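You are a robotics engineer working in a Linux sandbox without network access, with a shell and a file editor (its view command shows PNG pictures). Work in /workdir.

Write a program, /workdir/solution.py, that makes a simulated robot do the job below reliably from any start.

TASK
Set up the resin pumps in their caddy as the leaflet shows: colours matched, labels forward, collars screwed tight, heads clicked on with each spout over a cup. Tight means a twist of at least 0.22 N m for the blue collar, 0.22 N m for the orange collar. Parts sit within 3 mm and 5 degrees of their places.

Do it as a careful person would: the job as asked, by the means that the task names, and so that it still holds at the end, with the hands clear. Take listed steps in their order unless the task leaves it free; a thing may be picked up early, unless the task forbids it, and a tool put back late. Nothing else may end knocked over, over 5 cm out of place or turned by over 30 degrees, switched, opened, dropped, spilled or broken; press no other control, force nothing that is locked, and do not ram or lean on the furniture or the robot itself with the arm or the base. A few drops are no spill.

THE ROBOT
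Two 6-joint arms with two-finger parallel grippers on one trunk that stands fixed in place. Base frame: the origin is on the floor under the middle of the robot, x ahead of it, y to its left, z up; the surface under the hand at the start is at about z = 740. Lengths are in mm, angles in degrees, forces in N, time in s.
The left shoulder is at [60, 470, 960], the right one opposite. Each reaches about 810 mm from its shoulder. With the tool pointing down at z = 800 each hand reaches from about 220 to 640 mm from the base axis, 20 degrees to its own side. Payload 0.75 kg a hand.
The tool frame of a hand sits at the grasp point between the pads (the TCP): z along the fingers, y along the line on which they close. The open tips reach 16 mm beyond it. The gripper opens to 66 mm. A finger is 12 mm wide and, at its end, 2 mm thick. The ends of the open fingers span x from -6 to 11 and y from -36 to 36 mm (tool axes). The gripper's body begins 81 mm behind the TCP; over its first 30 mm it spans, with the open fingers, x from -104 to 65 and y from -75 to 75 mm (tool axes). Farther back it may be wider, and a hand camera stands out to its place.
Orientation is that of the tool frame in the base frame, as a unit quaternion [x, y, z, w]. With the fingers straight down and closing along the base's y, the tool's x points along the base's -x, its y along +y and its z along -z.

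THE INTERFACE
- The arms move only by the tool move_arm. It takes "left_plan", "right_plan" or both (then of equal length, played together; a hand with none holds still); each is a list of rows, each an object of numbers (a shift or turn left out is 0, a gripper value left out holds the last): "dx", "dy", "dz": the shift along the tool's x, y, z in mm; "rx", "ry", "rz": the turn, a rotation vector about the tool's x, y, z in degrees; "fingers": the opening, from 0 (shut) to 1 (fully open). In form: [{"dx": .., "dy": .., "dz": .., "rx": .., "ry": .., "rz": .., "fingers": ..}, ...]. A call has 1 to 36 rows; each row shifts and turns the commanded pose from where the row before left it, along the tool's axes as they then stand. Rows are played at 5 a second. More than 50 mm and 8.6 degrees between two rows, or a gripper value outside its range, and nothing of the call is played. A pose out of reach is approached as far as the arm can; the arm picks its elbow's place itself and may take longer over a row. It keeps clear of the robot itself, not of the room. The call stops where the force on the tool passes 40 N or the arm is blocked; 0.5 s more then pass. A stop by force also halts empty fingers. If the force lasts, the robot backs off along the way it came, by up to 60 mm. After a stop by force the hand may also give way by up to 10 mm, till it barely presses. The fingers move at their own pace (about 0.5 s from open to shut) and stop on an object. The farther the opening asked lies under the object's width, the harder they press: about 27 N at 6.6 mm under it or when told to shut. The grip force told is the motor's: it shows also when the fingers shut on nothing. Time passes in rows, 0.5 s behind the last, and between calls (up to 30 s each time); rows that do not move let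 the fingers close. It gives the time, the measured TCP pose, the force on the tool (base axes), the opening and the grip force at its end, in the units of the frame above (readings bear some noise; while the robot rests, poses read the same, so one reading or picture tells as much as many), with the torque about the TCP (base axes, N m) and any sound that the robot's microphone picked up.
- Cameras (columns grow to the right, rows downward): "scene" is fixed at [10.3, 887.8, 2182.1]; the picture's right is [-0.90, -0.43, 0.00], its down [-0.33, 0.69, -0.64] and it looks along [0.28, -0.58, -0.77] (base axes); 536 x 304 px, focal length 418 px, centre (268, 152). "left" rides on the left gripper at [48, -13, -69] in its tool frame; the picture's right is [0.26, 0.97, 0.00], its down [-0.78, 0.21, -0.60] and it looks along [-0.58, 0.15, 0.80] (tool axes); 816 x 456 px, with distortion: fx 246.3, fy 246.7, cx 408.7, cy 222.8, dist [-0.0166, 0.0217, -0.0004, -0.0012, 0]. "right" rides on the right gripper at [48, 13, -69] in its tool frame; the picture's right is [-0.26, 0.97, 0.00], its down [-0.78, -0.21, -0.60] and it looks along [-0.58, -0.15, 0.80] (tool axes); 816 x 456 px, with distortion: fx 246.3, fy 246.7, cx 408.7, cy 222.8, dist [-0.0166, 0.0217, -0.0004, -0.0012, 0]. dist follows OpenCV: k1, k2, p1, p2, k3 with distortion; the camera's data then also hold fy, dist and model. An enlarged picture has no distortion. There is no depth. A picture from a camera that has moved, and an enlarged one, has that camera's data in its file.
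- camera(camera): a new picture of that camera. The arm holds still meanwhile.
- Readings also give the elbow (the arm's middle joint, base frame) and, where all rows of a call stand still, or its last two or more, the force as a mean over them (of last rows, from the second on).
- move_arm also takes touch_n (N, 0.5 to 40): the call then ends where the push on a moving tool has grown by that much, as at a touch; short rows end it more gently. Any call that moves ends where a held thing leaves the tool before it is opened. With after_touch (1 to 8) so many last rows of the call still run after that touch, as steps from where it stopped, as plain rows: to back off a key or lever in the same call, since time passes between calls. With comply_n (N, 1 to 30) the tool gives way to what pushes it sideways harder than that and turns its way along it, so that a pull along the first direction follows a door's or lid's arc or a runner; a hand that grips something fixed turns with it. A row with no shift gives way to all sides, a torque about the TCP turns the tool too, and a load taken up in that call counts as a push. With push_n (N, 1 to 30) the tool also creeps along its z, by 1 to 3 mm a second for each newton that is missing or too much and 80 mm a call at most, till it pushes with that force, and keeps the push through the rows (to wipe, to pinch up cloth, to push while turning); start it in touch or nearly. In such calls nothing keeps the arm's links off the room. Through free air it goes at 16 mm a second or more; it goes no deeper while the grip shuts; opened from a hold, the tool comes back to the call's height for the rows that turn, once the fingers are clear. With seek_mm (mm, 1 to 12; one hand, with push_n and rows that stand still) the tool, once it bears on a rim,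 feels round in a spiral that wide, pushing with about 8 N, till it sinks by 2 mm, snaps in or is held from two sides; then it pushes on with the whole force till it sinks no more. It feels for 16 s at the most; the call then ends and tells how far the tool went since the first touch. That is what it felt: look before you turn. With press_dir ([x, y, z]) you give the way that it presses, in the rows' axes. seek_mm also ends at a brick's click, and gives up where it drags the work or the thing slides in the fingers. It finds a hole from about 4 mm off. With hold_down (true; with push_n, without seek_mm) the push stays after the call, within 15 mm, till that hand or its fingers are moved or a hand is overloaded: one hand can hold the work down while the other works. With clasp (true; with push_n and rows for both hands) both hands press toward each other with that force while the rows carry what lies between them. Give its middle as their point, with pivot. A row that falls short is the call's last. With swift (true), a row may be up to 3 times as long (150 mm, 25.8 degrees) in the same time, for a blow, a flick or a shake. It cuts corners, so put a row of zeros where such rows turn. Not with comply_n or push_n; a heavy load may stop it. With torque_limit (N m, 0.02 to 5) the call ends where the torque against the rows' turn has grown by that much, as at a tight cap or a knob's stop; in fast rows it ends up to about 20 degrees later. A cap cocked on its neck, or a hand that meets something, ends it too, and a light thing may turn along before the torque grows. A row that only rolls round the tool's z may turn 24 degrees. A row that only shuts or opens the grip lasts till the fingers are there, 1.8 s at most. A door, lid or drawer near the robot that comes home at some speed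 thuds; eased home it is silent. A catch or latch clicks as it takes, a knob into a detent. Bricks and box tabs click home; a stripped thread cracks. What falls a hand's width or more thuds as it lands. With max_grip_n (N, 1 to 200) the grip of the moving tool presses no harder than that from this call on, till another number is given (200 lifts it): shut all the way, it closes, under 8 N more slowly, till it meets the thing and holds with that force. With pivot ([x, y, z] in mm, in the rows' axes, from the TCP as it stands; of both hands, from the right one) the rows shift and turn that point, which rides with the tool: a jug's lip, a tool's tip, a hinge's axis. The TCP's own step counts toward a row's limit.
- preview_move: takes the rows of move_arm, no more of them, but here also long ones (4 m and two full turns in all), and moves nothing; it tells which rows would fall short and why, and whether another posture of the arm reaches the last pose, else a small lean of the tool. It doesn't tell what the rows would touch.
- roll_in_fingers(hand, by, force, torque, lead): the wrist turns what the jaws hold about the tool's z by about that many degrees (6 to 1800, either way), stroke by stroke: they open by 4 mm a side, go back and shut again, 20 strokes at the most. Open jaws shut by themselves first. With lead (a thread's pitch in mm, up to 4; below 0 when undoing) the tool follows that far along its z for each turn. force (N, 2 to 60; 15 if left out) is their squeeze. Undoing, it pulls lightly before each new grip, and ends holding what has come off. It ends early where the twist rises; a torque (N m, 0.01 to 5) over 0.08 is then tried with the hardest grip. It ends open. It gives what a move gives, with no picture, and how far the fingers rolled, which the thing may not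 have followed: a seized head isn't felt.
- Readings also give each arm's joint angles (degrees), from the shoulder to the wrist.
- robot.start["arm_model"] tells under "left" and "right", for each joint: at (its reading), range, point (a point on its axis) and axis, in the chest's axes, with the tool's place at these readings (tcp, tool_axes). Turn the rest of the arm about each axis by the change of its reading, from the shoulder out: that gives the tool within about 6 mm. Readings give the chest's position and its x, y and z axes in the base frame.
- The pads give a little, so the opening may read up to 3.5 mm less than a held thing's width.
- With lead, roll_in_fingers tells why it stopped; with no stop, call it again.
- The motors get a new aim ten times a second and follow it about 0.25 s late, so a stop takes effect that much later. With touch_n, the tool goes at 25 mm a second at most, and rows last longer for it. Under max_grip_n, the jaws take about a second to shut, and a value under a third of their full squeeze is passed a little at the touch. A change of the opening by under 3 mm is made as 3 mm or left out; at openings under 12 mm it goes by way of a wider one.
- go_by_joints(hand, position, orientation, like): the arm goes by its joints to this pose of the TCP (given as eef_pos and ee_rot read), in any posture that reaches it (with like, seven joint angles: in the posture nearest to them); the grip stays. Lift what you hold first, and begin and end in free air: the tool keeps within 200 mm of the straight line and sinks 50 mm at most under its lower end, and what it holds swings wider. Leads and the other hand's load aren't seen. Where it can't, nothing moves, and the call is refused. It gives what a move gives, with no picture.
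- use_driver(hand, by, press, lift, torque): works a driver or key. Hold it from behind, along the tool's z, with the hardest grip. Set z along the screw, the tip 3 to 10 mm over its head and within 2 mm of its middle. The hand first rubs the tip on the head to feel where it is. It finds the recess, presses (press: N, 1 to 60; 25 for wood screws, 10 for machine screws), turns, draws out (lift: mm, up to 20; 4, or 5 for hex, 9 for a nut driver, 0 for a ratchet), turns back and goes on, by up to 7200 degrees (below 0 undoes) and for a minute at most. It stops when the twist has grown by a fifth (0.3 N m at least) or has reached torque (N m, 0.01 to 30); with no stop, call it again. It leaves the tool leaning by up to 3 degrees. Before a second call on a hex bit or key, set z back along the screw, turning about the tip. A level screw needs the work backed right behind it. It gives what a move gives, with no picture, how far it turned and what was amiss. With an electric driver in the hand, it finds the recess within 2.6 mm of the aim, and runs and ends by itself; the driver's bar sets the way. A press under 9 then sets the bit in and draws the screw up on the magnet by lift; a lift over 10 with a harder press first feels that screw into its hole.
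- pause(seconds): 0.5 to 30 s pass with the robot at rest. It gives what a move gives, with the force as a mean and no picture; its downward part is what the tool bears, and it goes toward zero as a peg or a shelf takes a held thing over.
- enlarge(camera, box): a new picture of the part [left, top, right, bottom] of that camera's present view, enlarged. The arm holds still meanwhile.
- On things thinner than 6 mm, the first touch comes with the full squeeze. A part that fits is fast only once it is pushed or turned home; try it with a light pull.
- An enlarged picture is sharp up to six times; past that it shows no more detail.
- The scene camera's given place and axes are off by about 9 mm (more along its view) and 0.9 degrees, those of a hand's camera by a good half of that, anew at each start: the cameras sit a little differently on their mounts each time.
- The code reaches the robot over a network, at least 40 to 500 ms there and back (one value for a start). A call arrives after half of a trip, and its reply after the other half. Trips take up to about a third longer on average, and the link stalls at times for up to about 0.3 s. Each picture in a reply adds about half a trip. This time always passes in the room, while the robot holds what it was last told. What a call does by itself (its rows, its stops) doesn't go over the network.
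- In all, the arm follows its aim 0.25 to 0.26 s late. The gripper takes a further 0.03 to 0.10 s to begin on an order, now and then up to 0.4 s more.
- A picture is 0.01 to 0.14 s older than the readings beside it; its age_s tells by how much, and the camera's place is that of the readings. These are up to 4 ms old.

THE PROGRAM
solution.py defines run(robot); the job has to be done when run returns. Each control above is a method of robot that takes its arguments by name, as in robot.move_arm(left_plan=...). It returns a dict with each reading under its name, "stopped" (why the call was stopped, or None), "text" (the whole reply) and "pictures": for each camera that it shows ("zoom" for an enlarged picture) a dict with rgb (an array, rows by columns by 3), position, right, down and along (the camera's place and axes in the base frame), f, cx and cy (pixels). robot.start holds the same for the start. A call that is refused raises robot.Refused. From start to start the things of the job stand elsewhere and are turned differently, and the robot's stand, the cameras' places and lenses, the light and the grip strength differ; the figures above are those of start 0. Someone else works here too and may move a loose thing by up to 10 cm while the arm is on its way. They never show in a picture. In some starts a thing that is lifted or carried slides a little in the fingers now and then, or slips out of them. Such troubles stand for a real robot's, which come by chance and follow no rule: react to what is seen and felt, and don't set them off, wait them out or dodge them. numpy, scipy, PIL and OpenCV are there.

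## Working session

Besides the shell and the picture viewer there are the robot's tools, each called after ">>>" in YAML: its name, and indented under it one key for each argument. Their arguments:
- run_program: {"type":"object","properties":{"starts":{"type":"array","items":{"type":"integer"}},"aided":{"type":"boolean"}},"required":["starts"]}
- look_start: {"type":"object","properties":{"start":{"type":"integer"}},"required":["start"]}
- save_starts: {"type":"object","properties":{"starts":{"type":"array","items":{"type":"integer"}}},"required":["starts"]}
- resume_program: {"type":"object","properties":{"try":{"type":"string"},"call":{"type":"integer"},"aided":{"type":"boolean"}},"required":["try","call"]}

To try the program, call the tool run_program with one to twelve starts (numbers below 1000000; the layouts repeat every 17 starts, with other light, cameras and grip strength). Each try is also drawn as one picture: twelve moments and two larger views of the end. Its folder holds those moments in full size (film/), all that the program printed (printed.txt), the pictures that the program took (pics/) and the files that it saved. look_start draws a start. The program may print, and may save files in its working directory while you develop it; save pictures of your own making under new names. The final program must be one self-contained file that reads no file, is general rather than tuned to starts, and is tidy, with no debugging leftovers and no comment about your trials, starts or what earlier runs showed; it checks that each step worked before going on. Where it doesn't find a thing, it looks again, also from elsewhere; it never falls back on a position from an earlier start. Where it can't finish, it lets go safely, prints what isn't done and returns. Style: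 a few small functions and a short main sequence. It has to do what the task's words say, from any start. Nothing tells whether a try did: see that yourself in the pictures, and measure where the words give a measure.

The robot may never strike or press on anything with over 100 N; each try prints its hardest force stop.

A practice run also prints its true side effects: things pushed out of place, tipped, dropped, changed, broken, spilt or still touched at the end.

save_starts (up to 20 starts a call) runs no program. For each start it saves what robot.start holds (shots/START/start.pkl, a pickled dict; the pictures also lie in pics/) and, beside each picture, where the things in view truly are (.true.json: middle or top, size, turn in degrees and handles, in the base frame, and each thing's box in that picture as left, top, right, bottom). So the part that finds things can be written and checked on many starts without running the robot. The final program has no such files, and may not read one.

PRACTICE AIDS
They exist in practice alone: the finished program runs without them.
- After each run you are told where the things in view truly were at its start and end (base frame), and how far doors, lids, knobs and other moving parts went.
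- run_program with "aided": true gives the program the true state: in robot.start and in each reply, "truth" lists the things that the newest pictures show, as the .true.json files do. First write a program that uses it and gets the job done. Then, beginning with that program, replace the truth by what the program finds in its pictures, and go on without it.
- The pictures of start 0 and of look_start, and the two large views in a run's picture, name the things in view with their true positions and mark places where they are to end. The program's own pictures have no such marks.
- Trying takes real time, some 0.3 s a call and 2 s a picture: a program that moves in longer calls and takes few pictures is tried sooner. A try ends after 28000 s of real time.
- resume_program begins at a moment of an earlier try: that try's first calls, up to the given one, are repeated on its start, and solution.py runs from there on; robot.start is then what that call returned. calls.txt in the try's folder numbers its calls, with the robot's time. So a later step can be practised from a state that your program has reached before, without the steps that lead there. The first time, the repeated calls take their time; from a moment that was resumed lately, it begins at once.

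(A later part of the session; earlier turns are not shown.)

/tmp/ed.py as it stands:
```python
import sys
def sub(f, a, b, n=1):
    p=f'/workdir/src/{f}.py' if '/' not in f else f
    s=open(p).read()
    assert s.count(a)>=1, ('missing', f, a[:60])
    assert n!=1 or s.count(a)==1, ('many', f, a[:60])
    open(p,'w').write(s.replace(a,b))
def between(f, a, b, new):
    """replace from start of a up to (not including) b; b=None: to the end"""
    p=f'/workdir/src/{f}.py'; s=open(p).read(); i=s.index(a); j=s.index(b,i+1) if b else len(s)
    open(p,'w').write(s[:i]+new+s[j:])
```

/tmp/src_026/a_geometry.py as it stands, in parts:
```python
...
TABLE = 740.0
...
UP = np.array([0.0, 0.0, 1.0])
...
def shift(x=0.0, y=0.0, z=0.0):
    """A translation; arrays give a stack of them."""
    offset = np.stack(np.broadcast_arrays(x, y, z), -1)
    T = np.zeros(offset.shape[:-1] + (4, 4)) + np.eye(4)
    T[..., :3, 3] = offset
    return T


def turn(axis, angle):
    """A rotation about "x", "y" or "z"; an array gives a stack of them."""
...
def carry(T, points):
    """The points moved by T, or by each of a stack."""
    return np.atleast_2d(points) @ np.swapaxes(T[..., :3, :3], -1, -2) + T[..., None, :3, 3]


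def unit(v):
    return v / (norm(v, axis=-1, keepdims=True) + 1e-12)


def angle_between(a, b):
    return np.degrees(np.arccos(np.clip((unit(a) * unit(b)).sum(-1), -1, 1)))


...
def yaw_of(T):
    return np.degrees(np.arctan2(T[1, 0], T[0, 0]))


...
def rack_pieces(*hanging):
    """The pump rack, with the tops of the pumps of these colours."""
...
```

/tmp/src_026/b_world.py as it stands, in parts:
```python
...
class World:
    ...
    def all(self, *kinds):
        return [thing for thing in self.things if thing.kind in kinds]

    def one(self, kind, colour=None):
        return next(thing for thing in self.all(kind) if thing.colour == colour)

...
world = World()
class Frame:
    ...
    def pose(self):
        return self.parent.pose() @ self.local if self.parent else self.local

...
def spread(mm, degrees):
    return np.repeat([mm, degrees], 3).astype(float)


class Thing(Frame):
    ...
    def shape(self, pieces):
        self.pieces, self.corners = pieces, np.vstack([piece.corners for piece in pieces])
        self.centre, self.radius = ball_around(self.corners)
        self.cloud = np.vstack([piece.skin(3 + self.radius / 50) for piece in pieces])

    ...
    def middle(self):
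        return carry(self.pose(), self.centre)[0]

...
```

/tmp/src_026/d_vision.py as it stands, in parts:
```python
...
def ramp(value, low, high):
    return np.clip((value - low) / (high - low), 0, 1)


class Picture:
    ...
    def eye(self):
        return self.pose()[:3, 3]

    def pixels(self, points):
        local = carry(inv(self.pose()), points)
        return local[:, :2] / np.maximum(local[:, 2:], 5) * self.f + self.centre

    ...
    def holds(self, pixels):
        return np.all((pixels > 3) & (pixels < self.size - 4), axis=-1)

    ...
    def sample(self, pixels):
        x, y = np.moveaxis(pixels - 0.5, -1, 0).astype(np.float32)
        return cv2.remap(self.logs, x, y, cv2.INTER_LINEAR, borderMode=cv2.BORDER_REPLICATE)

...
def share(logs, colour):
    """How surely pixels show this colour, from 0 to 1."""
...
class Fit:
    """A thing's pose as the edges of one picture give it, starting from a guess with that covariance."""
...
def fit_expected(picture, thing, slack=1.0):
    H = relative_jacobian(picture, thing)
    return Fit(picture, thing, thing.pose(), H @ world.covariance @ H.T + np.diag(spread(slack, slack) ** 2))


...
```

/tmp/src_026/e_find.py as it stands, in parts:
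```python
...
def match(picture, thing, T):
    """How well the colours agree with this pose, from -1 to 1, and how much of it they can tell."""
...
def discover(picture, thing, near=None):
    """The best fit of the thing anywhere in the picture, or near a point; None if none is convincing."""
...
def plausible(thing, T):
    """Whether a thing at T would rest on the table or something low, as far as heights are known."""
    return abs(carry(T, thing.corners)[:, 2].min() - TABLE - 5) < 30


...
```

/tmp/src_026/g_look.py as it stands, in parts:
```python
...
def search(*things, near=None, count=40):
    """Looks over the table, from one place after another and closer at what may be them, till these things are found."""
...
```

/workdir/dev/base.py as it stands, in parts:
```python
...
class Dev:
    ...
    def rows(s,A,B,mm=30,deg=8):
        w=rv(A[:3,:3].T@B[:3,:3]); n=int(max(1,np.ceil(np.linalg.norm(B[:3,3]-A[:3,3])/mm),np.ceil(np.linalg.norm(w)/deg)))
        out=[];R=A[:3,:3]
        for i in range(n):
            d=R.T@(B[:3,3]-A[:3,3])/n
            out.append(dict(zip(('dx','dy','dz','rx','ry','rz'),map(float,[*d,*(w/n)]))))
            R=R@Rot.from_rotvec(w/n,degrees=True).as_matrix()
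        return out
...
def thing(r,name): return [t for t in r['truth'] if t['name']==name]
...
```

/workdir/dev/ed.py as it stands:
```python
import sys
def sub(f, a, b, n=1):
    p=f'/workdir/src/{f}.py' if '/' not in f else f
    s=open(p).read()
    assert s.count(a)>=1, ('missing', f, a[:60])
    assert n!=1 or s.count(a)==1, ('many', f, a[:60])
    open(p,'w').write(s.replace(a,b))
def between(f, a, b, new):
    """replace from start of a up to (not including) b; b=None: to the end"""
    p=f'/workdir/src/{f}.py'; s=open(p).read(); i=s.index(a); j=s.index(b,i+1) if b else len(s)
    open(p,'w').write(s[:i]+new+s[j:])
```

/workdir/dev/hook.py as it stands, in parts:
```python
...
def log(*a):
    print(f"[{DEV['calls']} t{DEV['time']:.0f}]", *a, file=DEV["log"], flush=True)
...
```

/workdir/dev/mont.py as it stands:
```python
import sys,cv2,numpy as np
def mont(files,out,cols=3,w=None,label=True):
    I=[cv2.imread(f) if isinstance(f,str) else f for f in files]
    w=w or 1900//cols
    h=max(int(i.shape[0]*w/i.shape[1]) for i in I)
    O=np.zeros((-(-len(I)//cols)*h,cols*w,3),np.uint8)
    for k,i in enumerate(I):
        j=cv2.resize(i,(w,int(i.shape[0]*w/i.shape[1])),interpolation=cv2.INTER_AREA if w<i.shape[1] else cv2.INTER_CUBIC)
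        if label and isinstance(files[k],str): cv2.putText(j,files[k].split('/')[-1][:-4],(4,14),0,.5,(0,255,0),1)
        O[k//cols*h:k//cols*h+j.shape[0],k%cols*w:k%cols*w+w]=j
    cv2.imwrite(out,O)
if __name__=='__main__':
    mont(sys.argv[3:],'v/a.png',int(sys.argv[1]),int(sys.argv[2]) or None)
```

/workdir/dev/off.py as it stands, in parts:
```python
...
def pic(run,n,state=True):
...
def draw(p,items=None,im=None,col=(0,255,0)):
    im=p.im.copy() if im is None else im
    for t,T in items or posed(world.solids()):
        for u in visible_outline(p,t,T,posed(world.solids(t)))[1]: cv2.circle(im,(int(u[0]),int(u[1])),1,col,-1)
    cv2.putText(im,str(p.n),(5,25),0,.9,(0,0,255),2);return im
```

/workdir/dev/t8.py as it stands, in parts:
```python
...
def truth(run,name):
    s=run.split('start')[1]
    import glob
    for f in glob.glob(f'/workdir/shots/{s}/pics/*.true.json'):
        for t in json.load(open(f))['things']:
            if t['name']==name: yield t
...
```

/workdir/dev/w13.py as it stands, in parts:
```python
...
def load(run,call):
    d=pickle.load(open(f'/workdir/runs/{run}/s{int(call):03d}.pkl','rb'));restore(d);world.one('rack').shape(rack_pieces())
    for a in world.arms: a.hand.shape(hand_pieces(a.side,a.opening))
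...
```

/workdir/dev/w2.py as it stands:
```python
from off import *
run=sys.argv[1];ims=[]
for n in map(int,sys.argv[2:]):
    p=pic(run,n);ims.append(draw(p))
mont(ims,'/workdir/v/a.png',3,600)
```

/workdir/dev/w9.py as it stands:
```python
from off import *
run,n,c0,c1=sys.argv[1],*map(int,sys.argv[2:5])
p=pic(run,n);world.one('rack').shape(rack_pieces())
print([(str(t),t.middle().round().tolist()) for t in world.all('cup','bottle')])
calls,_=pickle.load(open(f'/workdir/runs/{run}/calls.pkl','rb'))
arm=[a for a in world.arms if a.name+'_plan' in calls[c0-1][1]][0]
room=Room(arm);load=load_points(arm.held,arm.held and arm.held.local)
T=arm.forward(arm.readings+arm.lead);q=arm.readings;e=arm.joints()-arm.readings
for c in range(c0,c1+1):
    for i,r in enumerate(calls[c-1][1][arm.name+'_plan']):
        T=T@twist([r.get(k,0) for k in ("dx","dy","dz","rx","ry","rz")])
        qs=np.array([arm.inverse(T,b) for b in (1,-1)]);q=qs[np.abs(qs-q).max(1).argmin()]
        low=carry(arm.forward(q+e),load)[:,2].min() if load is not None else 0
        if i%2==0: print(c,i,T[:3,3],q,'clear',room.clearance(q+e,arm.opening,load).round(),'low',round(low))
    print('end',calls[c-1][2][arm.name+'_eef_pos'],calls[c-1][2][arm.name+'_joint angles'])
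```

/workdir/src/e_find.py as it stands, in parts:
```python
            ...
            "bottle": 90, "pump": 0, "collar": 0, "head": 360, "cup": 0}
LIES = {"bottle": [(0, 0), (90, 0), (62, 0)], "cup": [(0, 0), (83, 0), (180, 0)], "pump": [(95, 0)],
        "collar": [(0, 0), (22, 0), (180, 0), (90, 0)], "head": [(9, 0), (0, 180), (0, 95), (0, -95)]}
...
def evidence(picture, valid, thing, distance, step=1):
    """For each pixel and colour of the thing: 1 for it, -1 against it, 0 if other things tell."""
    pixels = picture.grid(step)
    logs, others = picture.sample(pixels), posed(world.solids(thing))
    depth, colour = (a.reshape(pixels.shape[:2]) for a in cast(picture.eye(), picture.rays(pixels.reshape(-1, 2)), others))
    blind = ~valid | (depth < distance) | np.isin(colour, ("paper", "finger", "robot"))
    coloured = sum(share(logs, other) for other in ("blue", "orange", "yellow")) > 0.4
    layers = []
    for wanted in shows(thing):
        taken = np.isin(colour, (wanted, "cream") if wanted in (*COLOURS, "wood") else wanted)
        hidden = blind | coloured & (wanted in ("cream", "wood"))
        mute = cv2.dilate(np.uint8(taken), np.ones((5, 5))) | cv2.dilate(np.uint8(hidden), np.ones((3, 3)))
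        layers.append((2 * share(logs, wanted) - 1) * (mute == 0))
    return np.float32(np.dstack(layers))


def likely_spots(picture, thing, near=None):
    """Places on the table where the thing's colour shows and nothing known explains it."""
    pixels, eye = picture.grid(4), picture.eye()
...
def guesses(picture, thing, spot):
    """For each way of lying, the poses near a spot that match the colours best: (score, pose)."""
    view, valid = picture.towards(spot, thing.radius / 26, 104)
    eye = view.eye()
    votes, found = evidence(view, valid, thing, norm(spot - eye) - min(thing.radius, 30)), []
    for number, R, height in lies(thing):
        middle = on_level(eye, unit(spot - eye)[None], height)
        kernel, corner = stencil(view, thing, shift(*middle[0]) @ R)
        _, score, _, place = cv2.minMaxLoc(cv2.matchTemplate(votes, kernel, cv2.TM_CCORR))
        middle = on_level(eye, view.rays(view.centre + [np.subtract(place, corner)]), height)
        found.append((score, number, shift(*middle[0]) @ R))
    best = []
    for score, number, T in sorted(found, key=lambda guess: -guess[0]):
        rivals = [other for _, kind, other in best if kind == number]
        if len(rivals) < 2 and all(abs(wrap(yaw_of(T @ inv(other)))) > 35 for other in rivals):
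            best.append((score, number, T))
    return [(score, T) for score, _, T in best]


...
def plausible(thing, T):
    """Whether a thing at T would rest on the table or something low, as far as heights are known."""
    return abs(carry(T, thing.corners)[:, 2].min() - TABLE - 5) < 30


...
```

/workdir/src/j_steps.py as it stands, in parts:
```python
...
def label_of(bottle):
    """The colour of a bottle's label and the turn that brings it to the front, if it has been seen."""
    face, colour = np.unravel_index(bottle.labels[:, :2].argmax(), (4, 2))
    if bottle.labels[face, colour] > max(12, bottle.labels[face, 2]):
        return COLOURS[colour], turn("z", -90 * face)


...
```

```bash
cd /workdir; ls runs/026_start12/film runs/026_start12/pics | head -30; sed -n 120,130p runs/026_start12/calls.txt | cut -c1-200; python3 dev/w9.py 026_start12 50 126 127 | cut -c1-150 | head -70; dev/ls_ 026_start16 | grep -o ".\{200\}slipped.\{300\}"
```

```text
runs/026_start12/film:
00_0s.png
01_27s.png
02_70s.png
03_101s.png
04_131s.png
05_169s.png
06_250s.png
07_313s.png
08_393s.png
09_490s.png
10_677s.png
11_760s.png

runs/026_start12/pics:
000_left.json
000_left.png
000_right.json
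000_right.png
000_scene.json
000_scene.png
002_zoom.json
002_zoom.png
005_zoom.json
005_zoom.png
007_zoom.json
007_zoom.png
010_zoom.json
010_zoom.png
012_zoom.json
120 219.8 s move_arm
121 219.9 s enlarge
122 221.6 s move_arm
123 222.8 s move_arm
124 225.3 s move_arm
125 225.3 s enlarge
126 236.9 s move_arm
127 237.9 s move_arm
128 239.1 s move_arm
129 240.9 s move_arm
130 244.7 s move_arm
[('blue bottle', [580.0, 149.0, 844.0]), ('cup', [377.0, 164.0, 754.0]), ('bottle', [637.0, 397.0, 769.0]), ('cup', [497.0, 262.0, 767.0])]
126 0 [572.  147.3 930.6] [-46.6  38.9  74.   64.8  56.1  77.2] clear 40.0 low 819
126 2 [561.7 140.6 942.1] [-47.1  36.4  74.7  60.7  55.4  71.9] clear 40.0 low 827
126 4 [551.  133.6 932.3] [-47.2  36.   74.7  54.4  54.4  64. ] clear 40.0 low 815
126 6 [539.7 125.1 923.9] [-47.4  35.5  74.7  48.   53.5  56.2] clear 40.0 low 809
126 8 [528.  115.5 917.1] [-47.5  35.1  74.7  41.7  52.6  48.4] clear 40.0 low 808
126 10 [516.  104.7 912. ] [-47.6  34.7  74.7  35.4  51.6  40.6] clear 40.0 low 811
126 12 [503.9  93.  908.6] [-47.8  34.2  74.7  29.1  50.7  32.9] clear 40.0 low 818
126 14 [491.4  80.8 906.4] [-47.9  33.8  74.8  22.8  49.8  25.1] clear 40.0 low 827
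126 16 [479.5  67.7 906.7] [-48.   33.3  74.8  16.5  48.9  17.3] clear 40.0 low 838
126 18 [467.8  54.3 908.8] [-48.1  32.9  74.8  10.2  48.    9.6] clear 40.0 low 850
126 20 [456.5  40.6 912.7] [-48.3  32.4  74.8   4.   47.1   1.9] clear 40.0 low 863
126 22 [445.7  26.8 918.4] [-48.4  32.   74.8  -2.3  46.1  -5.8] clear 40.0 low 873
126 24 [435.6  13.2 925.9] [-48.5  31.5  74.8  -8.5  45.2 -13.5] clear 40.0 low 879
126 26 [426.2  -0.1 934.9] [-48.7  31.1  74.8 -14.7  44.3 -21.2] clear 40.0 low 882
126 28 [417.3 -12.6 944.7] [-48.8  30.7  74.9 -20.9  43.4 -28.8] clear 40.0 low 885
126 30 [409.6 -24.9 956.6] [-48.9  30.2  74.9 -27.1  42.5 -36.5] clear 40.0 low 889
126 32 [402.8 -36.4 969.7] [-49.1  29.8  74.9 -33.3  41.6 -44.1] clear 40.0 low 896
126 34 [397.  -47.1 983.9] [-49.2  29.3  74.9 -39.5  40.7 -51.7] clear 40.0 low 899
end [395.2, -50.2, 985.6] [49.3, 29.4, 0.0, 74.9, 40.9, 40.4, 55.2]
127 0 [392.2 -56.8 998.9] [-49.3  28.9  74.9 -45.6  39.8 -59.3] clear 40.0 low 902
127 2 [ 388.5  -65.5 1014.5] [-49.5  28.5  74.9 -51.8  38.9 -66.9] clear 40.0 low 905
127 4 [ 385.6  -72.9 1029.9] [-49.6  28.   75.  -57.9  38.  -74.5] clear 40.0 low 908
127 6 [ 383.9  -79.3 1046.1] [-49.7  27.6  75.  -64.   37.1 -82. ] clear 40.0 low 916
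127 8 [ 383.2  -84.6 1062.6] [-49.8  27.2  75.  -70.1  36.2 -89.5] clear 40.0 low 930
127 10 [ 389.6  -93.7 1035.4] [-49.9  31.   73.7 -72.4  35.8 -92.4] clear 40.0 low 904
127 12 [ 396.3 -101.6  981.2] [-49.9  37.   71.9 -72.4  35.8 -92.4] clear 40.0 low 851
127 14 [ 399.9 -105.8  926.3] [-49.9  42.9  70.1 -72.4  35.8 -92.4] clear 17.0 low 797
127 16 [ 399.9 -105.8  926.3] [-49.9  42.9  70.1 -72.4  35.8 -92.4] clear 17.0 low 797
end [394.8, -50.0, 990.3] [49.3, 29.0, 0.0, 75.0, 41.1, 40.4, 55.2]
```

```bash
cd /workdir; grep -n "slipped\|left the tool" runs/02[0-9]_start*/log.txt | cut -c1-190 | head -20; n=$(grep -m1 "slipped" runs/026_start16/log.txt | sed 's/^\[\([0-9]*\).*/\1/'); W=150 dev/lg 026_start16 $((n-8)) $((n+14))
```

```text
runs/026_start12/log.txt:253:[127 t238]     move_arm left 17 {} [394.8, -50.0, 990.3] F [-3.8, 3.9, -1.1] w 0.0  stopped in row 1 (left hand): the held thing left the tool; the commanded pos
runs/026_start12/log.txt:254:[127 t238] !! set_down the left arm was stopped: stopped in row 1 (left hand): the held thing left the tool; the commanded pose is now the measured one
runs/026_start12/log.txt:255:[127 t238] !! install the left arm was stopped: stopped in row 1 (left hand): the held thing left the tool; the commanded pose is now the measured one
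runs/026_start16/log.txt:459:[252 t465]     move_arm left 8 {} [492.7, 188.2, 910.6] F [0.2, -0.2, -0.1] w 0.0  stopped in row 7 (left hand): the held thing left the tool; the commanded pose
runs/026_start16/log.txt:460:[252 t465] !! pick_up the blue bottle has slipped out of the fingers
runs/026_start16/log.txt:461:[252 t465] !! install the blue bottle has slipped out of the fingers
runs/026_start2/log.txt:226:[112 t215]     move_arm right 34 {} [534.7, -120.9, 785.8] F [-6.9, -5.4, 0.0] w 8.6  stopped in row 6 (right hand): the held thing left the tool; the commanded p
runs/026_start2/log.txt:256:[129 t236]     move_arm right 33 {} [517.0, -125.9, 785.4] F [-17.0, -13.3, 4.3] w 7.5  stopped in row 10 (right hand): the held thing left the tool; the commande
runs/026_start4/log.txt:159:[79 t156]     move_arm right 7 {} [347.5, -114.5, 799.3] F [-3.3, -5.2, -0.9] w 0.0  stopped in row 1 (right hand): the held thing left the tool; the commanded po
runs/026_start6/log.txt:1185:[613 t1113]     move_arm right 36 {'torque_limit': 0.15} [389.1, -95.3, 896.9] F [1.1, 0.7, 0.0] w 0.0  stopped in row 34 (right hand): the held thing left the t
runs/026_start6/log.txt:1186:[613 t1113] ROLL 261 0.15 stopped in row 34 (right hand): the held thing left the tool; the commanded pose is now the measured one
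[244] left 4 [461.1, 164.1, 890.5] F [0.0, -0.6, -4.5] w 47.0 
[245] PIC 78 left f 580
[245] blue bottle q 0.80 seen 0.83 chi 13 [1. -3. -1.2] tilt 2/0 yaw 54/-126
[246] left 5 [476.7, 173.7, 881.8] F [-5.3, 8.2, 3.1] w 47.0 
[247] PIC 79 left f 559
[247] blue bottle q 0.93 seen 0.79 chi 6 [1. -3.1 -1.2] tilt 2/0 yaw 54/-126
[248] left 3 [473.7, 174.4, 879.8] F [1.2, -0.6, 1.1] w 47.0 
[249] left 5 [490.1, 185.4, 869.9] F [0.5, -0.9, 3.1] w 47.0 
[250] left 3 [491.9, 187.8, 867.3] F [-6.6, 6.2, 2.7] w 47.0 
[251] left 2 {'max_grip_n': 200} [492.2, 187.6, 867.3] F [-7.3, 6.9, 2.7] w 26.4 
[252] left 8 [492.7, 188.2, 910.6] F [0.2, -0.2, -0.1] w 0.0 stopped in row 7 (left hand): the held thing left the tool; the commanded pose is now the
[252] !! pick_up the blue bottle has slipped out of the fingers
[252] !! install the blue bottle has slipped out of the fingers
[252] 
[252] >> recover
[252] >> let_go left 46.4
[253] left 2 [493.1, 188.9, 911.2] F [-2.7, 3.8, 0.8] w 46.6 
[254] left 6 [461.8, 163.5, 928.7] F [1.5, 1.3, -4.8] w 46.6 
[254] >> install blue bottle
[254] >> locate blue bottle 1
[254] >> scan 15
[255] left 6 [410.4, 148.6, 980.1] F [0.9, -5.1, -1.7] w 65.5 
[256] PIC 80 left f 329
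[256] caddy q 0.80 seen 0.22 chi 10 [0.6 -1.7 0. ] tilt 0/0 yaw 172/171
[256] board q 0.92 seen 0.80 chi 7 [0.5 -0.8 -0.2] tilt 0/0 yaw 89/-92
[256] blue bottle q 0.85 seen 0.89 chi 0 [0.4 -1. -1.9] tilt 1/0 yaw 77/-103
[256] blue bottle q 0.90 seen 0.89 chi 0 [0.3 -1. -1.8] tilt 1/0 yaw 77/-103
[257] left 5 [442.5, 161.6, 921.3] F [1.3, -1.3, 2.9] w 65.5 
[258] PIC 81 left f 624
[258] blue bottle q 0.87 seen 0.89 chi 4 [-0. -1.2 -1.1] tilt 1/0 yaw 77/-103
[259] left 13 [391.6, 136.4, 860.7] F [-0.2, 1.2, 2.3] w 65.5 
[260] PIC 82 left f 607
[260] blue bottle q 0.76 seen 0.84 chi 3 [0.1 -1.3 -1.1] tilt 1/0 yaw 77/-103
[260] SITS blue bottle [323.1 -9.2 0.6 85.8]
[260] >> plan_transfer blue bottle 
[260] << plan 1.7 left w27.4 h105 lean-70 at[0. 0. 119.] None [397.5 -116.9 756. ] cpu 0.0
[260] >> pick_up blue bottle 
[261] left 36 [334.9, 11.5, 913.4] F [-0.8, -0.7, 3.5] w 47.5 
[262] left 22 [447.4, 191.3, 884.2] F [-3.9, 4.5, 2.2] w 47.5 
[263] PIC 83 left f 508
[263] blue bottle q 0.82 seen 0.82 chi 8 [0.3 -1.5 -1.4] tilt 1/0 yaw 77/-103
[264] left 5 [463.6, 189.5, 874.9] F [-4.6, 4.5, 2.8] w 47.5 
[265] PIC 84 left f 472
[265] blue bottle q 0.86 seen 0.79 chi 2 [0.3 -1.5 -1.3] tilt 1/0 yaw 77/-103
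[266] left 5 [489.1, 192.3, 866.3] F [-4.8, 4.3, 3.6] w 47.5 
[266] fine [-0.1 -1.1 0.4] z 865.1
```

```bash
cd /workdir; cat dev/w3.py; cat shots/15/*left*.true.json 2>/dev/null | head -0; ls shots/15 shots/15/pics 2>/dev/null; python3 - <<'P'
import json,glob
for s in (15,9,1,5,8,12):
    seen={}
    for f in glob.glob(f'/workdir/shots/{s}/**/*.true.json',recursive=True):
        d=json.load(open(f))
        for t in (d if isinstance(d,list) else d.get('things',d)):
            seen[t['name']+str(t['centre'][0])[:2]]=t
    for k,t in seen.items():
        if 'bottle' in k or 'leaflet' in k: print(s,{a:b for a,b in t.items() if a in('name','centre','tilt','yaw','size')})
P
dev/ls_ 026_start15 | cut -c1-600; python3 dev/w2.py 026_start15 16 17 18 22 23 24
```

```text
from off import *
run=sys.argv[1];kind=sys.argv[2];ims=[]
for n in map(int,sys.argv[3:]):
    p=pic(run,n);thing=[t for t in world.things if str(t)==kind][0];thing.known=False
    spots=likely_spots(p,thing);print(n,'spots',spots)
    found=sorted([g for s in spots for g in guesses(p,thing,s)],key=lambda g:-g[0])
    doubt=np.diag(spread(2+thing.radius/12,7 if thing.kind in LIES else 3)**2)
    for score,T in found[:2]:
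        fit=Fit(p,thing,Fit(p,thing,T,doubt).T,doubt/2);a,told=match(p,thing,fit.T)
        print('  score %.2f q %.2f agree %.2f told %.2f seen %.2f'%(score,fit.quality,a,told,fit.seen),fit.T[:3,3],round(yaw_of(fit.T)))
        ims.append(draw(p,[(thing,fit.T)],draw(p,[(thing,T)],col=(255,0,255))))
    ev=evidence(p,np.ones(p.size[::-1],bool),thing,0*np.ones(p.size[::-1]))[...,0]
    ims.append(cv2.cvtColor(np.uint8(127+127*ev),8))
mont(ims,'/workdir/v/a.png',3,600)
shots/15:
pics
start.pkl

shots/15/pics:
000_left.json
000_left.png
000_left.true.json
000_right.json
000_right.png
000_right.true.json
000_scene.json
000_scene.png
000_scene.true.json
15 {'name': 'square resin bottle', 'centre': [668.0, 106.0, 791.0], 'size': [56.0, 56.0, 128.0], 'yaw': -91.0, 'tilt': 64}
15 {'name': 'square hardener bottle', 'centre': [614.0, 188.0, 812.0], 'size': [56.0, 56.0, 128.0], 'yaw': -86.0, 'tilt': 0}
15 {'name': 'bottle board', 'centre': [505.0, 146.0, 744.0], 'size': [200.0, 220.0, 8.0], 'yaw': -88.0, 'tilt': 0}
9 {'name': 'square resin bottle', 'centre': [550.0, 172.0, 812.0], 'size': [56.0, 56.0, 128.0], 'yaw': 172.0, 'tilt': 0}
9 {'name': 'square hardener bottle', 'centre': [651.0, 312.0, 809.0], 'size': [56.0, 56.0, 128.0], 'yaw': -133.0, 'tilt': 10}
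9 {'name': 'bottle board', 'centre': [584.0, 201.0, 744.0], 'size': [200.0, 220.0, 8.0], 'yaw': -100.0, 'tilt': 0}
1 {'name': 'square resin bottle', 'centre': [691.0, 128.0, 768.0], 'size': [56.0, 56.0, 128.0], 'yaw': -94.0, 'tilt': 90}
1 {'name': 'square hardener bottle', 'centre': [417.0, 208.0, 812.0], 'size': [56.0, 56.0, 128.0], 'yaw': 36.0, 'tilt': 0}
1 {'name': 'bottle board', 'centre': [516.0, 150.0, 744.0], 'size': [200.0, 220.0, 8.0], 'yaw': -91.0, 'tilt': 0}
5 {'name': 'square resin bottle', 'centre': [664.0, 181.0, 768.0], 'size': [56.0, 56.0, 128.0], 'yaw': -8.0, 'tilt': 90}
5 {'name': 'square hardener bottle', 'centre': [470.0, 252.0, 812.0], 'size': [56.0, 56.0, 128.0], 'yaw': -117.0, 'tilt': 0}
5 {'name': 'bottle board', 'centre': [467.0, 161.0, 744.0], 'size': [200.0, 220.0, 8.0], 'yaw': -71.0, 'tilt': 0}
8 {'name': 'square resin bottle', 'centre': [599.0, 62.0, 812.0], 'size': [56.0, 56.0, 128.0], 'yaw': 75.0, 'tilt': 0}
8 {'name': 'square hardener bottle', 'centre': [531.0, 345.0, 768.0], 'size': [56.0, 56.0, 128.0], 'yaw': -89.0, 'tilt': 90}
8 {'name': 'bottle board', 'centre': [518.0, 150.0, 744.0], 'size': [200.0, 220.0, 8.0], 'yaw': -90.0, 'tilt': 0}
12 {'name': 'square resin bottle', 'centre': [582.0, 136.0, 812.0], 'size': [56.0, 56.0, 128.0], 'yaw': -72.0, 'tilt': 0}
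12 {'name': 'square hardener bottle', 'centre': [642.0, 384.0, 768.0], 'size': [56.0, 56.0, 128.0], 'yaw': -25.0, 'tilt': 90}
12 {'name': 'bottle board', 'centre': [518.0, 200.0, 744.0], 'size': [200.0, 220.0, 8.0], 'yaw': -90.0, 'tilt': 0}
[4] scan 15 [140] recover [163] scan 15 [260] recover [283] scan 15 [378] recover [401] scan 15 [505] recover [506] real 578 
```

View /workdir/v/a.png

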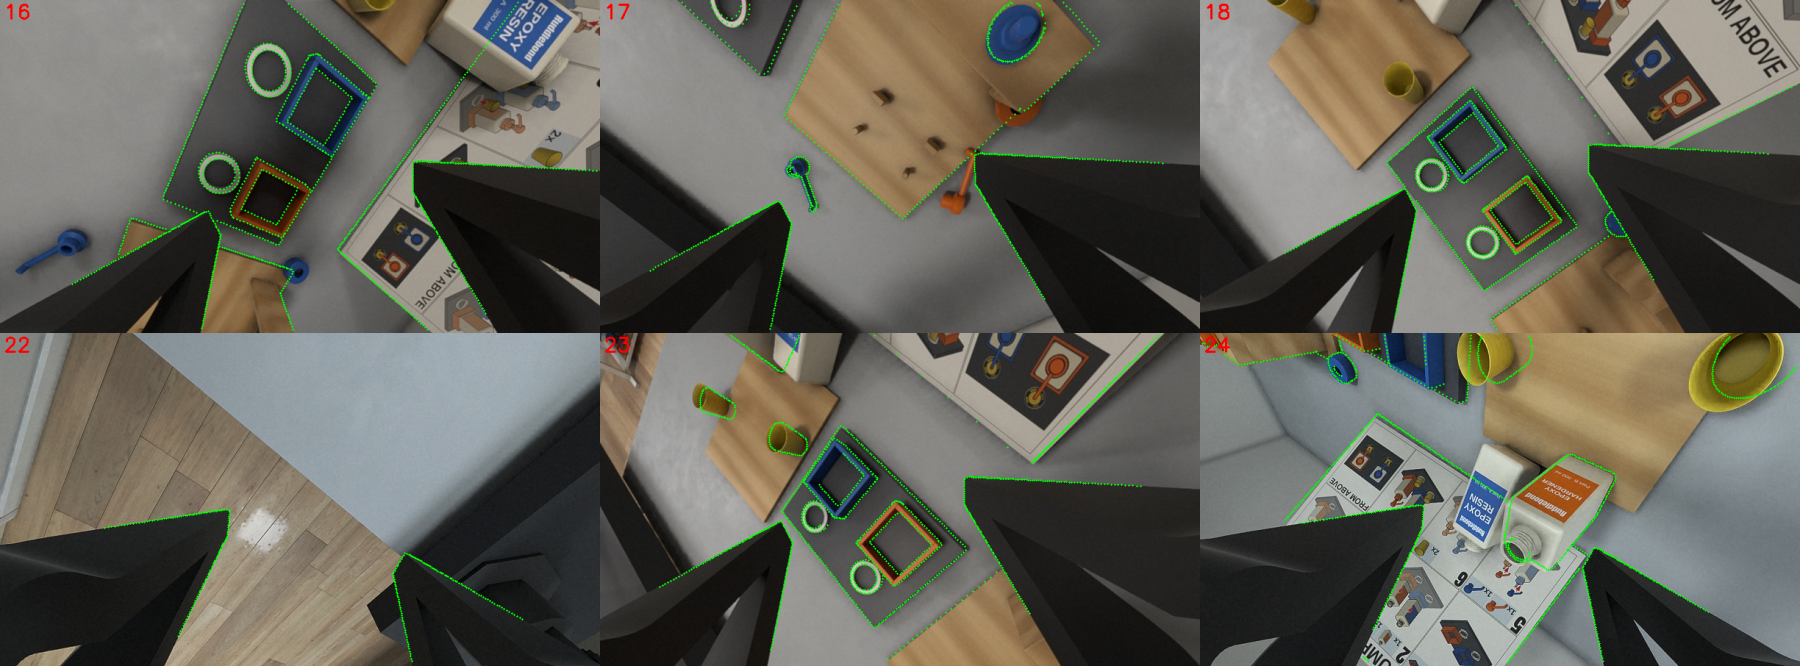

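```bash
cd /workdir/dev; sed -i 's/thing=\[t for t in world.things if str(t)==kind\]\[0\]/thing=sorted([t for t in world.things if str(t)==kind],key=lambda t:t.known)[0]/' w3.py; python3 w3.py 026_start15 bottle 16 24; grep -n "scan\|fused bottle\|PIC" ../runs/026_start15/log.txt | sed -n 15,75p | cut -c1-120 | grep -v ">> scan" | tr '\n' ';' | cut -c1-1800
```

```text
16 spots [array([630.7,  91.1, 780. ])]
  score 0.21 q 0.41 agree 0.74 told 0.27 seen 0.58 [700.  121.4 768.9] 179
  score 0.20 q 0.39 agree 0.63 told 0.31 seen 0.62 [724.2 153.9 767.7] 50
24 spots [array([623.8, 102.8, 780. ])]
  score 0.23 q 0.43 agree 0.57 told 0.36 seen 0.90 [725.9  57.8 777. ] -52
  score 0.21 q 0.28 agree 0.37 told 0.51 seen 0.80 [667.2 100.1 769.7] 149
45:[28 t59] PIC 13 right f 372;49:[30 t62] PIC 14 right f 466;52:[32 t65] PIC 15 right f 276;55:[34 t68] PIC 16 right f 371;64:[36 t75] PIC 17 right f 354;72:[38 t79] PIC 18 right f 332;80:[41 t88] PIC 19 left f 346;82:[41 t88]   fused bottle q 0.92 seen 1.00 chi 0 err [ 2.8  3.8 -4.7] tilt 1/0 yaw 4/-86;83:[41 t88]   fused bottle q 0.91 seen 1.00 chi 0 err [ 2.8  3.8 -4.7] tilt 1/0 yaw 4/-86;88:[43 t94] PIC 20 left f 346;91:[45 t96] PIC 21 left f 352;95:[47 t99] PIC 22 left f 364;99:[50 t108] PIC 23 right f 331;105:[53 t117] PIC 24 left f 355;111:[56 t123] PIC 25 right f 363;117:[59 t129] PIC 26 left f 355;120:[61 t132] PIC 27 left f 370;124:[64 t139] PIC 28 right f 365;129:[67 t145] PIC 29 left f 350;133:[70 t151] PIC 30 right f 334;139:[73 t155] PIC 31 left f 380;143:[76 t159] PIC 32 right f 339;149:[79 t163] PIC 33 left f 350;153:[82 t170] PIC 34 right f 329;159:[85 t177] PIC 35 left f 336;165:[88 t183] PIC 36 right f 352;171:[91 t190] PIC 37 left f 366;175:[94 t194] PIC 38 right f 382;179:[96 t199] PIC 39 right f 338;184:[99 t206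] PIC 40 left f 372;188:[102 t213] PIC 41 right f 376;192:[104 t216] PIC 42 right f 360;
```

View /workdir/v/a.png

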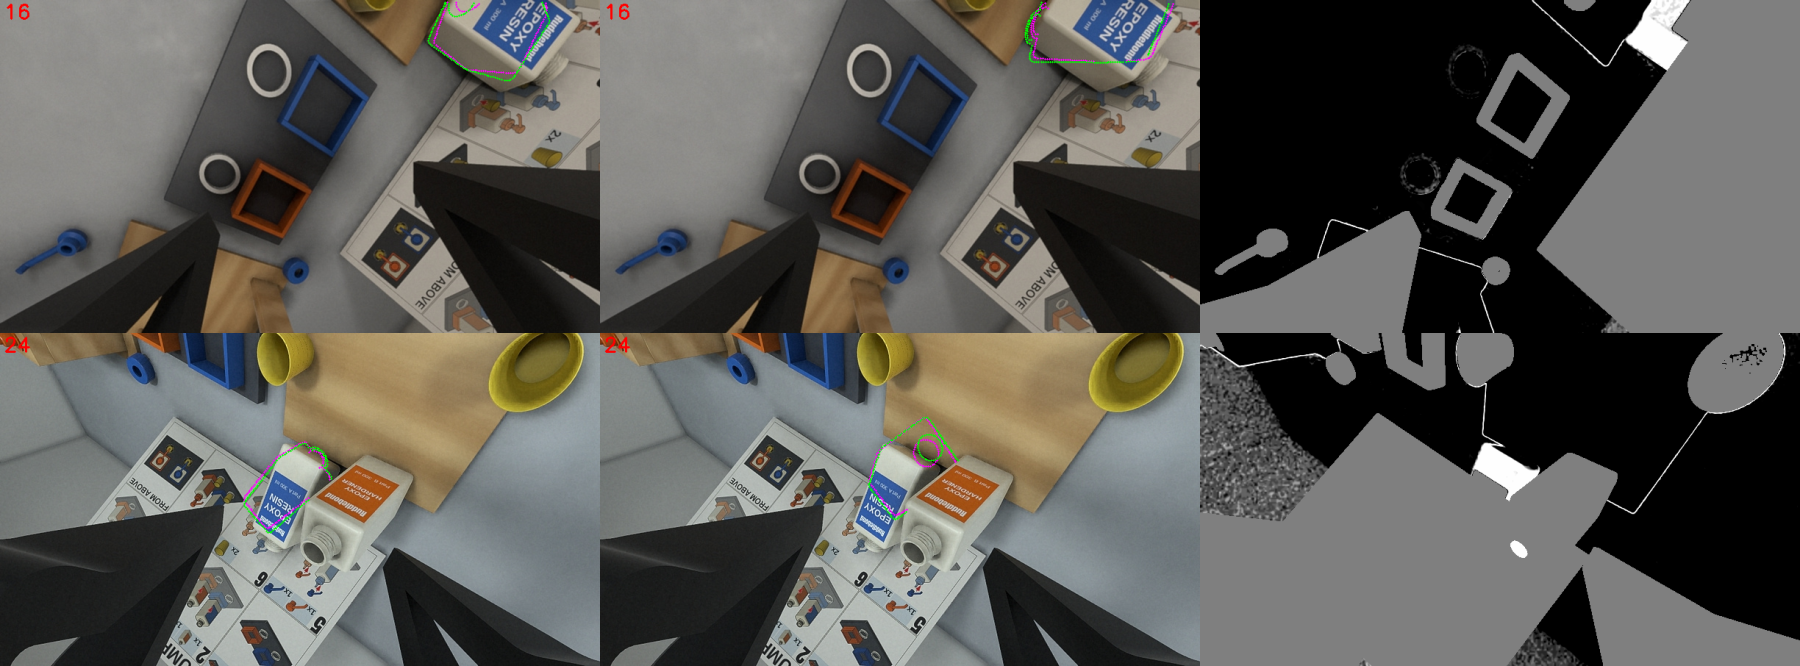

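```bash
cd /workdir/dev; python3 - <<'P'
from ed import *
sub('e_find','''        layers.append((2 * share(logs, wanted) - 1) * (mute == 0))
''','''        layers.append((2 * share(logs, wanted) - 1) * (mute == 0))
    if thing.kind == "bottle":  # it has the leaflet's colour: in front of that, a label speaks for it and fine print against it
        patch, light = cv2.blur(np.float32(coloured), (7, 7)), logs.mean(-1)
        fine = ramp(cv2.blur(np.abs(light - cv2.medianBlur(light, 5)), (3, 3)), 0.03, 0.1)
        layers[0] += (valid & (colour == "paper")) * np.where(patch > 0.5, 1, -fine * (patch < 0.1))
''')
sub('e_find','''        found.append((score, number, shift(*middle[0]) @ R))
''','''        if plausible(thing, shift(*middle[0]) @ R):
            found.append((score, number, shift(*middle[0]) @ R))
''')
sub('e_find','''    """Whether a thing at T would rest on the table or something low, as far as heights are known."""
    return abs(carry(T, thing.corners)[:, 2].min() - TABLE - 5) < 30
''','''    """Whether a thing at T would rest on the table or something low, and not stick through the leaflet."""
    corners, leaflet = carry(T, thing.corners), world.one("leaflet")
    x, y, z = carry(inv(leaflet.pose()), corners).T
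    through = leaflet.known and np.any((np.abs(x) < 190) & (y > np.interp(z, *leaflet.corners[[0, 2], :0:-1].T) + 30))
    return abs(corners[:, 2].min() - TABLE - 5) < 30 and not through
''')
sub('e_find','[(0, 0), (90, 0), (62, 0)]','[(0, 0), (90, 0), (64, 0), (38, 0)]')
P
cat > w16.py <<'P'
from off import *
run=sys.argv[1];ims=[]
for n in range(int(sys.argv[2]),int(sys.argv[3])):
    p=pic(run,n);world.one('rack').shape(rack_pieces());thing=sorted(world.all('bottle'),key=lambda t:t.known)[0]
    ts=[t for k in('square resin bottle','square hardener bottle') for t in p.truth.get(k,[])]
    inview=[t['name'][7:10] for t in ts if p.holds(p.pixels(np.array([t['centre']])))[0]]
    thing.known=False;t0=time.time();fit=discover(p,thing)
    if fit:
        m=carry(fit.T,thing.centre)[0];print(n,inview,'found',m,'err',round(min(norm(m-t['centre']) for t in ts)),'tilt %.0f merit %.2f q %.2f'%(angle_between(fit.T[:3,2],UP),fit.merit,fit.quality),'%.1fs'%(time.time()-t0))
    elif inview: print(n,inview,'none','%.1fs'%(time.time()-t0))
P
python3 - <<'P'
from off import *
print(world.one('leaflet').corners, world.one('leaflet').corners[[0, 2], :0:-1].T)
P
python3 w16.py 026_start15 16 56; python3 w3.py 026_start15 bottle 16 24
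```

```text
[[-210.   -96.5    0. ]
 [-210.   -93.5    0. ]
 [-210.    45.   263. ]
 [-210.    48.   263. ]
 [ 210.   -96.5    0. ]
 [ 210.   -93.5    0. ]
 [ 210.    45.   263. ]
 [ 210.    48.   263. ]] [[  0.  263. ]
 [-96.5  45. ]]
16 ['res'] none 0.7s
19 ['res', 'har'] found [617.1 191.2 808.6] err 6 tilt 1 merit 0.85 q 0.92 0.4s
21 ['har'] none 0.1s
24 ['res', 'har'] none 0.8s
26 ['har'] none 0.1s
29 ['res', 'har'] none 0.9s
30 ['res'] none 0.0s
35 ['res', 'har'] none 0.1s
42 ['res', 'har'] none 0.4s
43 ['res'] none 0.0s
44 ['res', 'har'] none 0.6s
46 ['res', 'har'] none 0.6s
48 ['res', 'har'] none 0.0s
49 ['res', 'har'] none 0.5s
50 ['res', 'har'] none 0.0s
52 ['res', 'har'] none 0.8s
53 ['res', 'har'] none 0.2s
16 spots [array([675.5, 122.3, 780. ]), array([615. ,  82.2, 780. ])]
  score 0.41 q 0.42 agree 0.77 told 0.46 seen 0.54 [723.9 134.9 772.2] -180
  score 0.38 q 0.28 agree 0.60 told 0.51 seen 0.77 [717.3 124.5 771.9] -171
24 spots [array([664.4,  92.3, 780. ]), array([737. ,  72.9, 780. ])]
  score 0.51 q 0.65 agree 0.63 told 0.62 seen 0.73 [609.6 114.  769.8] 4
  score 0.50 q 0.55 agree 0.61 told 0.65 seen 0.79 [731.3  79.  767.3] -111
```

View /workdir/v/a.png

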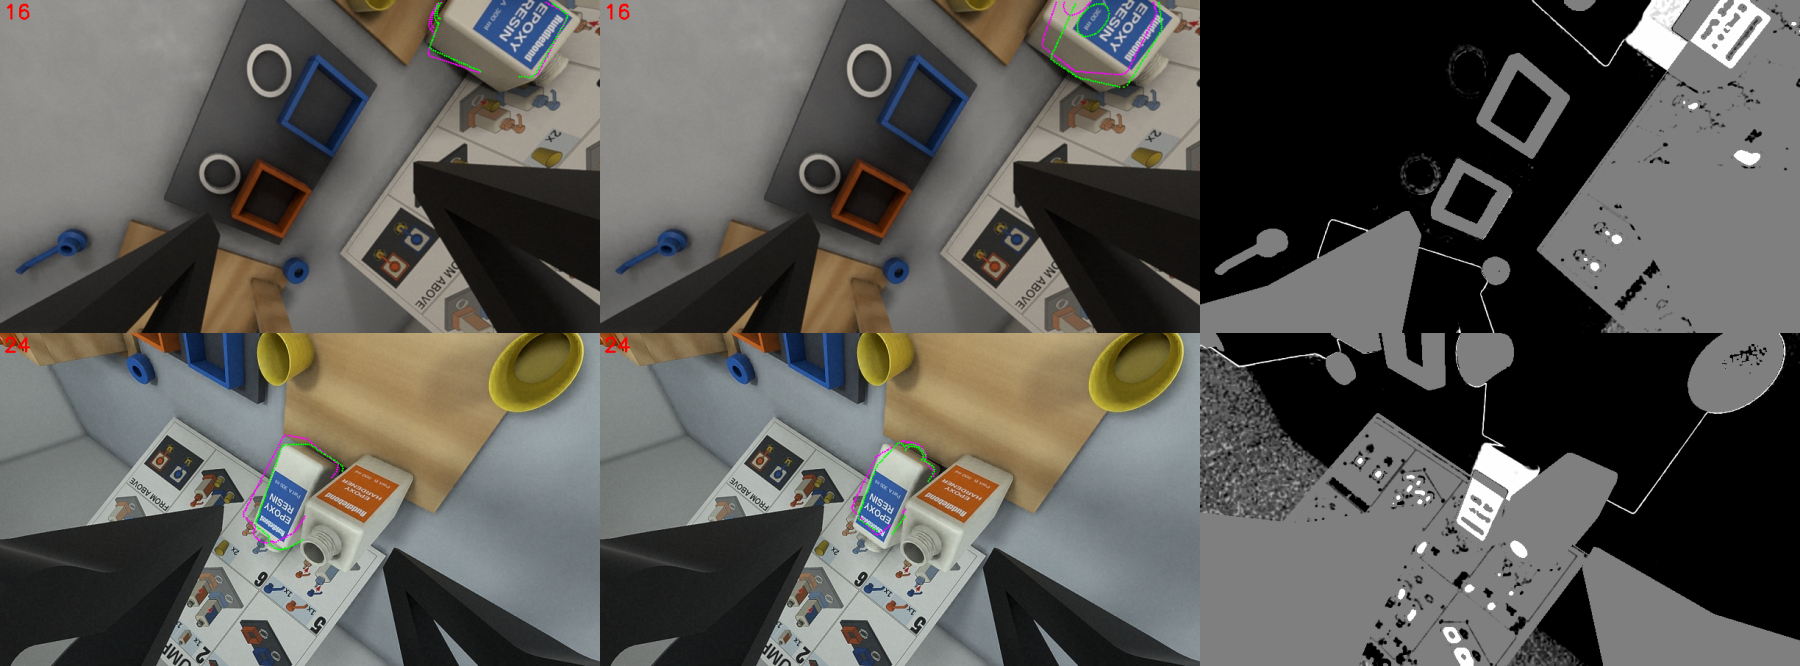

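```bash
cd /workdir/dev; cat > w17.py <<'P'
from off import *
run=sys.argv[1];ims=[]
for n in map(int,sys.argv[2:]):
    p=pic(run,n);world.one('rack').shape(rack_pieces());thing=sorted(world.all('bottle'),key=lambda t:t.known)[0];thing.known=False
    best=None
    for yaw in(-15,-5,5):
      for roll in(-10,0,10):
        T=shift(670,109,789)@turn('z',yaw)@turn('y',64)@turn('z',roll)@shift(0,0,-64)
        doubt=np.diag(spread(8,7)**2);fit=Fit(p,thing,Fit(p,thing,T,doubt).T,doubt/2)
        if best is None or fit.quality>best.quality:best=fit
    fit=best;a,told=match(p,thing,fit.T)
    print(n,'q %.2f agree %.2f told %.2f seen %.2f'%(fit.quality,a,told,fit.seen),carry(fit.T,thing.centre),fit.T[:3,2].round(2),fit.T[:3,1].round(2),plausible(thing,fit.T))
    im=draw(p,[(thing,fit.T)]);c=p.pixels(np.array([[670,109,789.]]))[0].astype(int);x,y=np.clip(c-(200,130),0,p.size-(400,260));ims.append(im[y:y+260,x:x+400])
print(world.one('leaflet').pose()[:3,3],yaw_of(world.one('leaflet').pose()))
mont(ims,'/workdir/v/a.png',3,600)
P
python3 w17.py 026_start15 24 29 44 46 49 52
```

```text
24 q 0.76 agree 0.61 told 0.62 seen 0.75 [[672.1 109.9 790.9]] [ 0.9 -0.   0.5] [ 0.   1.  -0.1] True
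29 q 0.79 agree 0.58 told 0.52 seen 0.58 [[677.6 104.  783.2]] [ 0.9 -0.1  0.3] [0.1 1.  0. ] True
44 q 0.83 agree 0.48 told 0.51 seen 0.65 [[683.5 101.9 781.9]] [ 0.9 -0.   0.4] [-0.   1.   0.1] True
46 q 0.76 agree 0.58 told 0.55 seen 0.62 [[671.4 110.5 787.7]] [ 0.9 -0.   0.3] [0.  1.  0.1] True
49 q 0.79 agree 0.57 told 0.48 seen 0.85 [[670.6 114.4 792.3]] [0.9 0.  0.4] [ 0.   1.  -0.1] True
52 q 0.81 agree 0.62 told 0.56 seen 0.86 [[676.5 117.3 790.2]] [0.9 0.  0.4] [-0.1  1.   0.2] True
[794.8  26.7 740. ] -91.88220582197052
```

View /workdir/v/a.png

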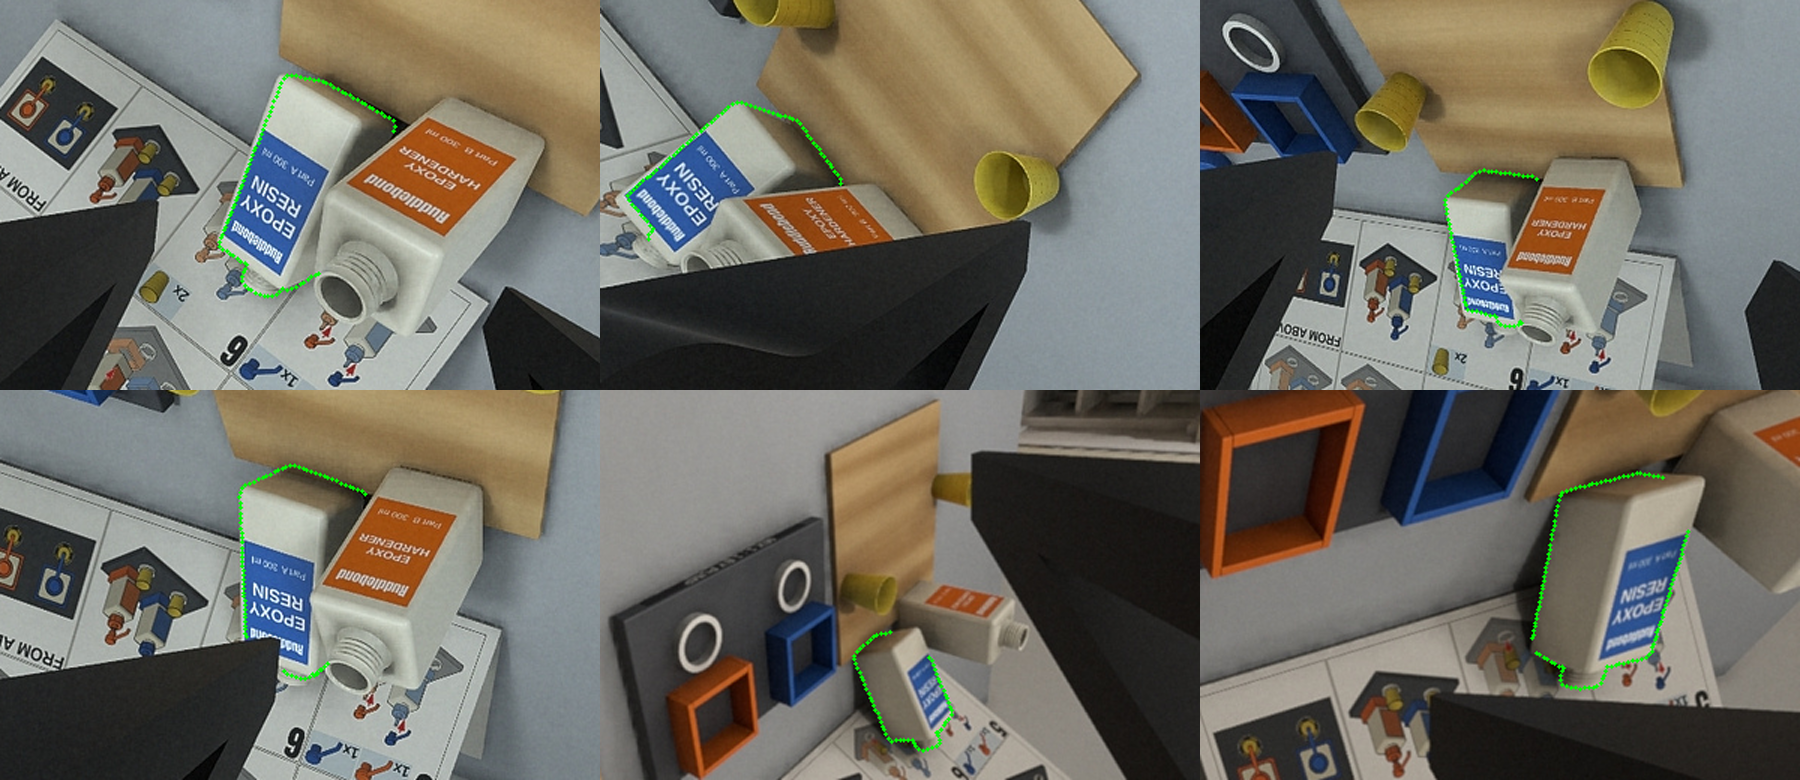

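```bash
cd /workdir/dev; cat > w18.py <<'P'
from off import *
import re
ims=[];res=[]
for run in ('026_start2','026_start7','026_start10','026_start13','026_start16'):
    L=open(f'/workdir/runs/{run}/log.txt').read().split('\n');n=0;cand=[]
    for l in L:
        m=re.search(r'PIC (\d+)',l)
        if m:n=int(m.group(1))
        m=re.search(r'fused (\w+) bottle q (0.9\d) seen (0.9\d|1.00)',l)
        if m:cand.append((n,m.group(1)))
    for n,c in cand[:12]:
        p=pic(run,n);b=[t for t in world.all('bottle') if t.colour==c]
        if not b or not label_of(b[0]):continue
        b=b[0];fit=fit_expected(p,b,.5);T=fit.T@inv(label_of(b)[1])
        if unit(carry(T,(0,-28,60))[0]-p.eye())@T[:3,1]<.6:continue
        x,z=np.meshgrid(np.arange(-30,30,.25),np.arange(112,-2,-.25))
        px=p.pixels(carry(T,np.c_[x.ravel(),np.full(x.size,-28),z.ravel()])).reshape(*x.shape,2)
        s=share(p.sample(px),c)>.5;cols=np.flatnonzero(s[150:300].mean(0)>.5);rows=np.flatnonzero(s[:,40:200].mean(1)>.3)
        if len(cols) and len(rows):print(run,n,c,x[0,cols[[0,-1]]],z[rows[[0,-1]],0])
        ims.append(cv2.remap(p.im,np.float32(px[...,0]-.5),np.float32(px[...,1]-.5),1))
mont(ims[:12],'/workdir/v/a.png',6,200)
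P
python3 w18.py
```

```text
026_start7 78 blue [-22.8  22.8] [98.2 -1.8]
```

```bash
cd /workdir/dev; sed -i 's/q (0.9\\d) seen (0.9\\d|1.00)/q (0.[89]\\d) seen (0.[789]\\d|1.00)/; s/cand\[:12\]/cand[:25]/; s/<.6:continue/<.5:continue/' w18.py; python3 w18.py
```

```text
026_start7 78 blue [-22.8  22.8] [98.2 -1.8]
026_start7 80 blue [-22.8  22.8] [98.  -1.8]
026_start7 82 blue [-22.8  22.8] [98.  -0.2]
```

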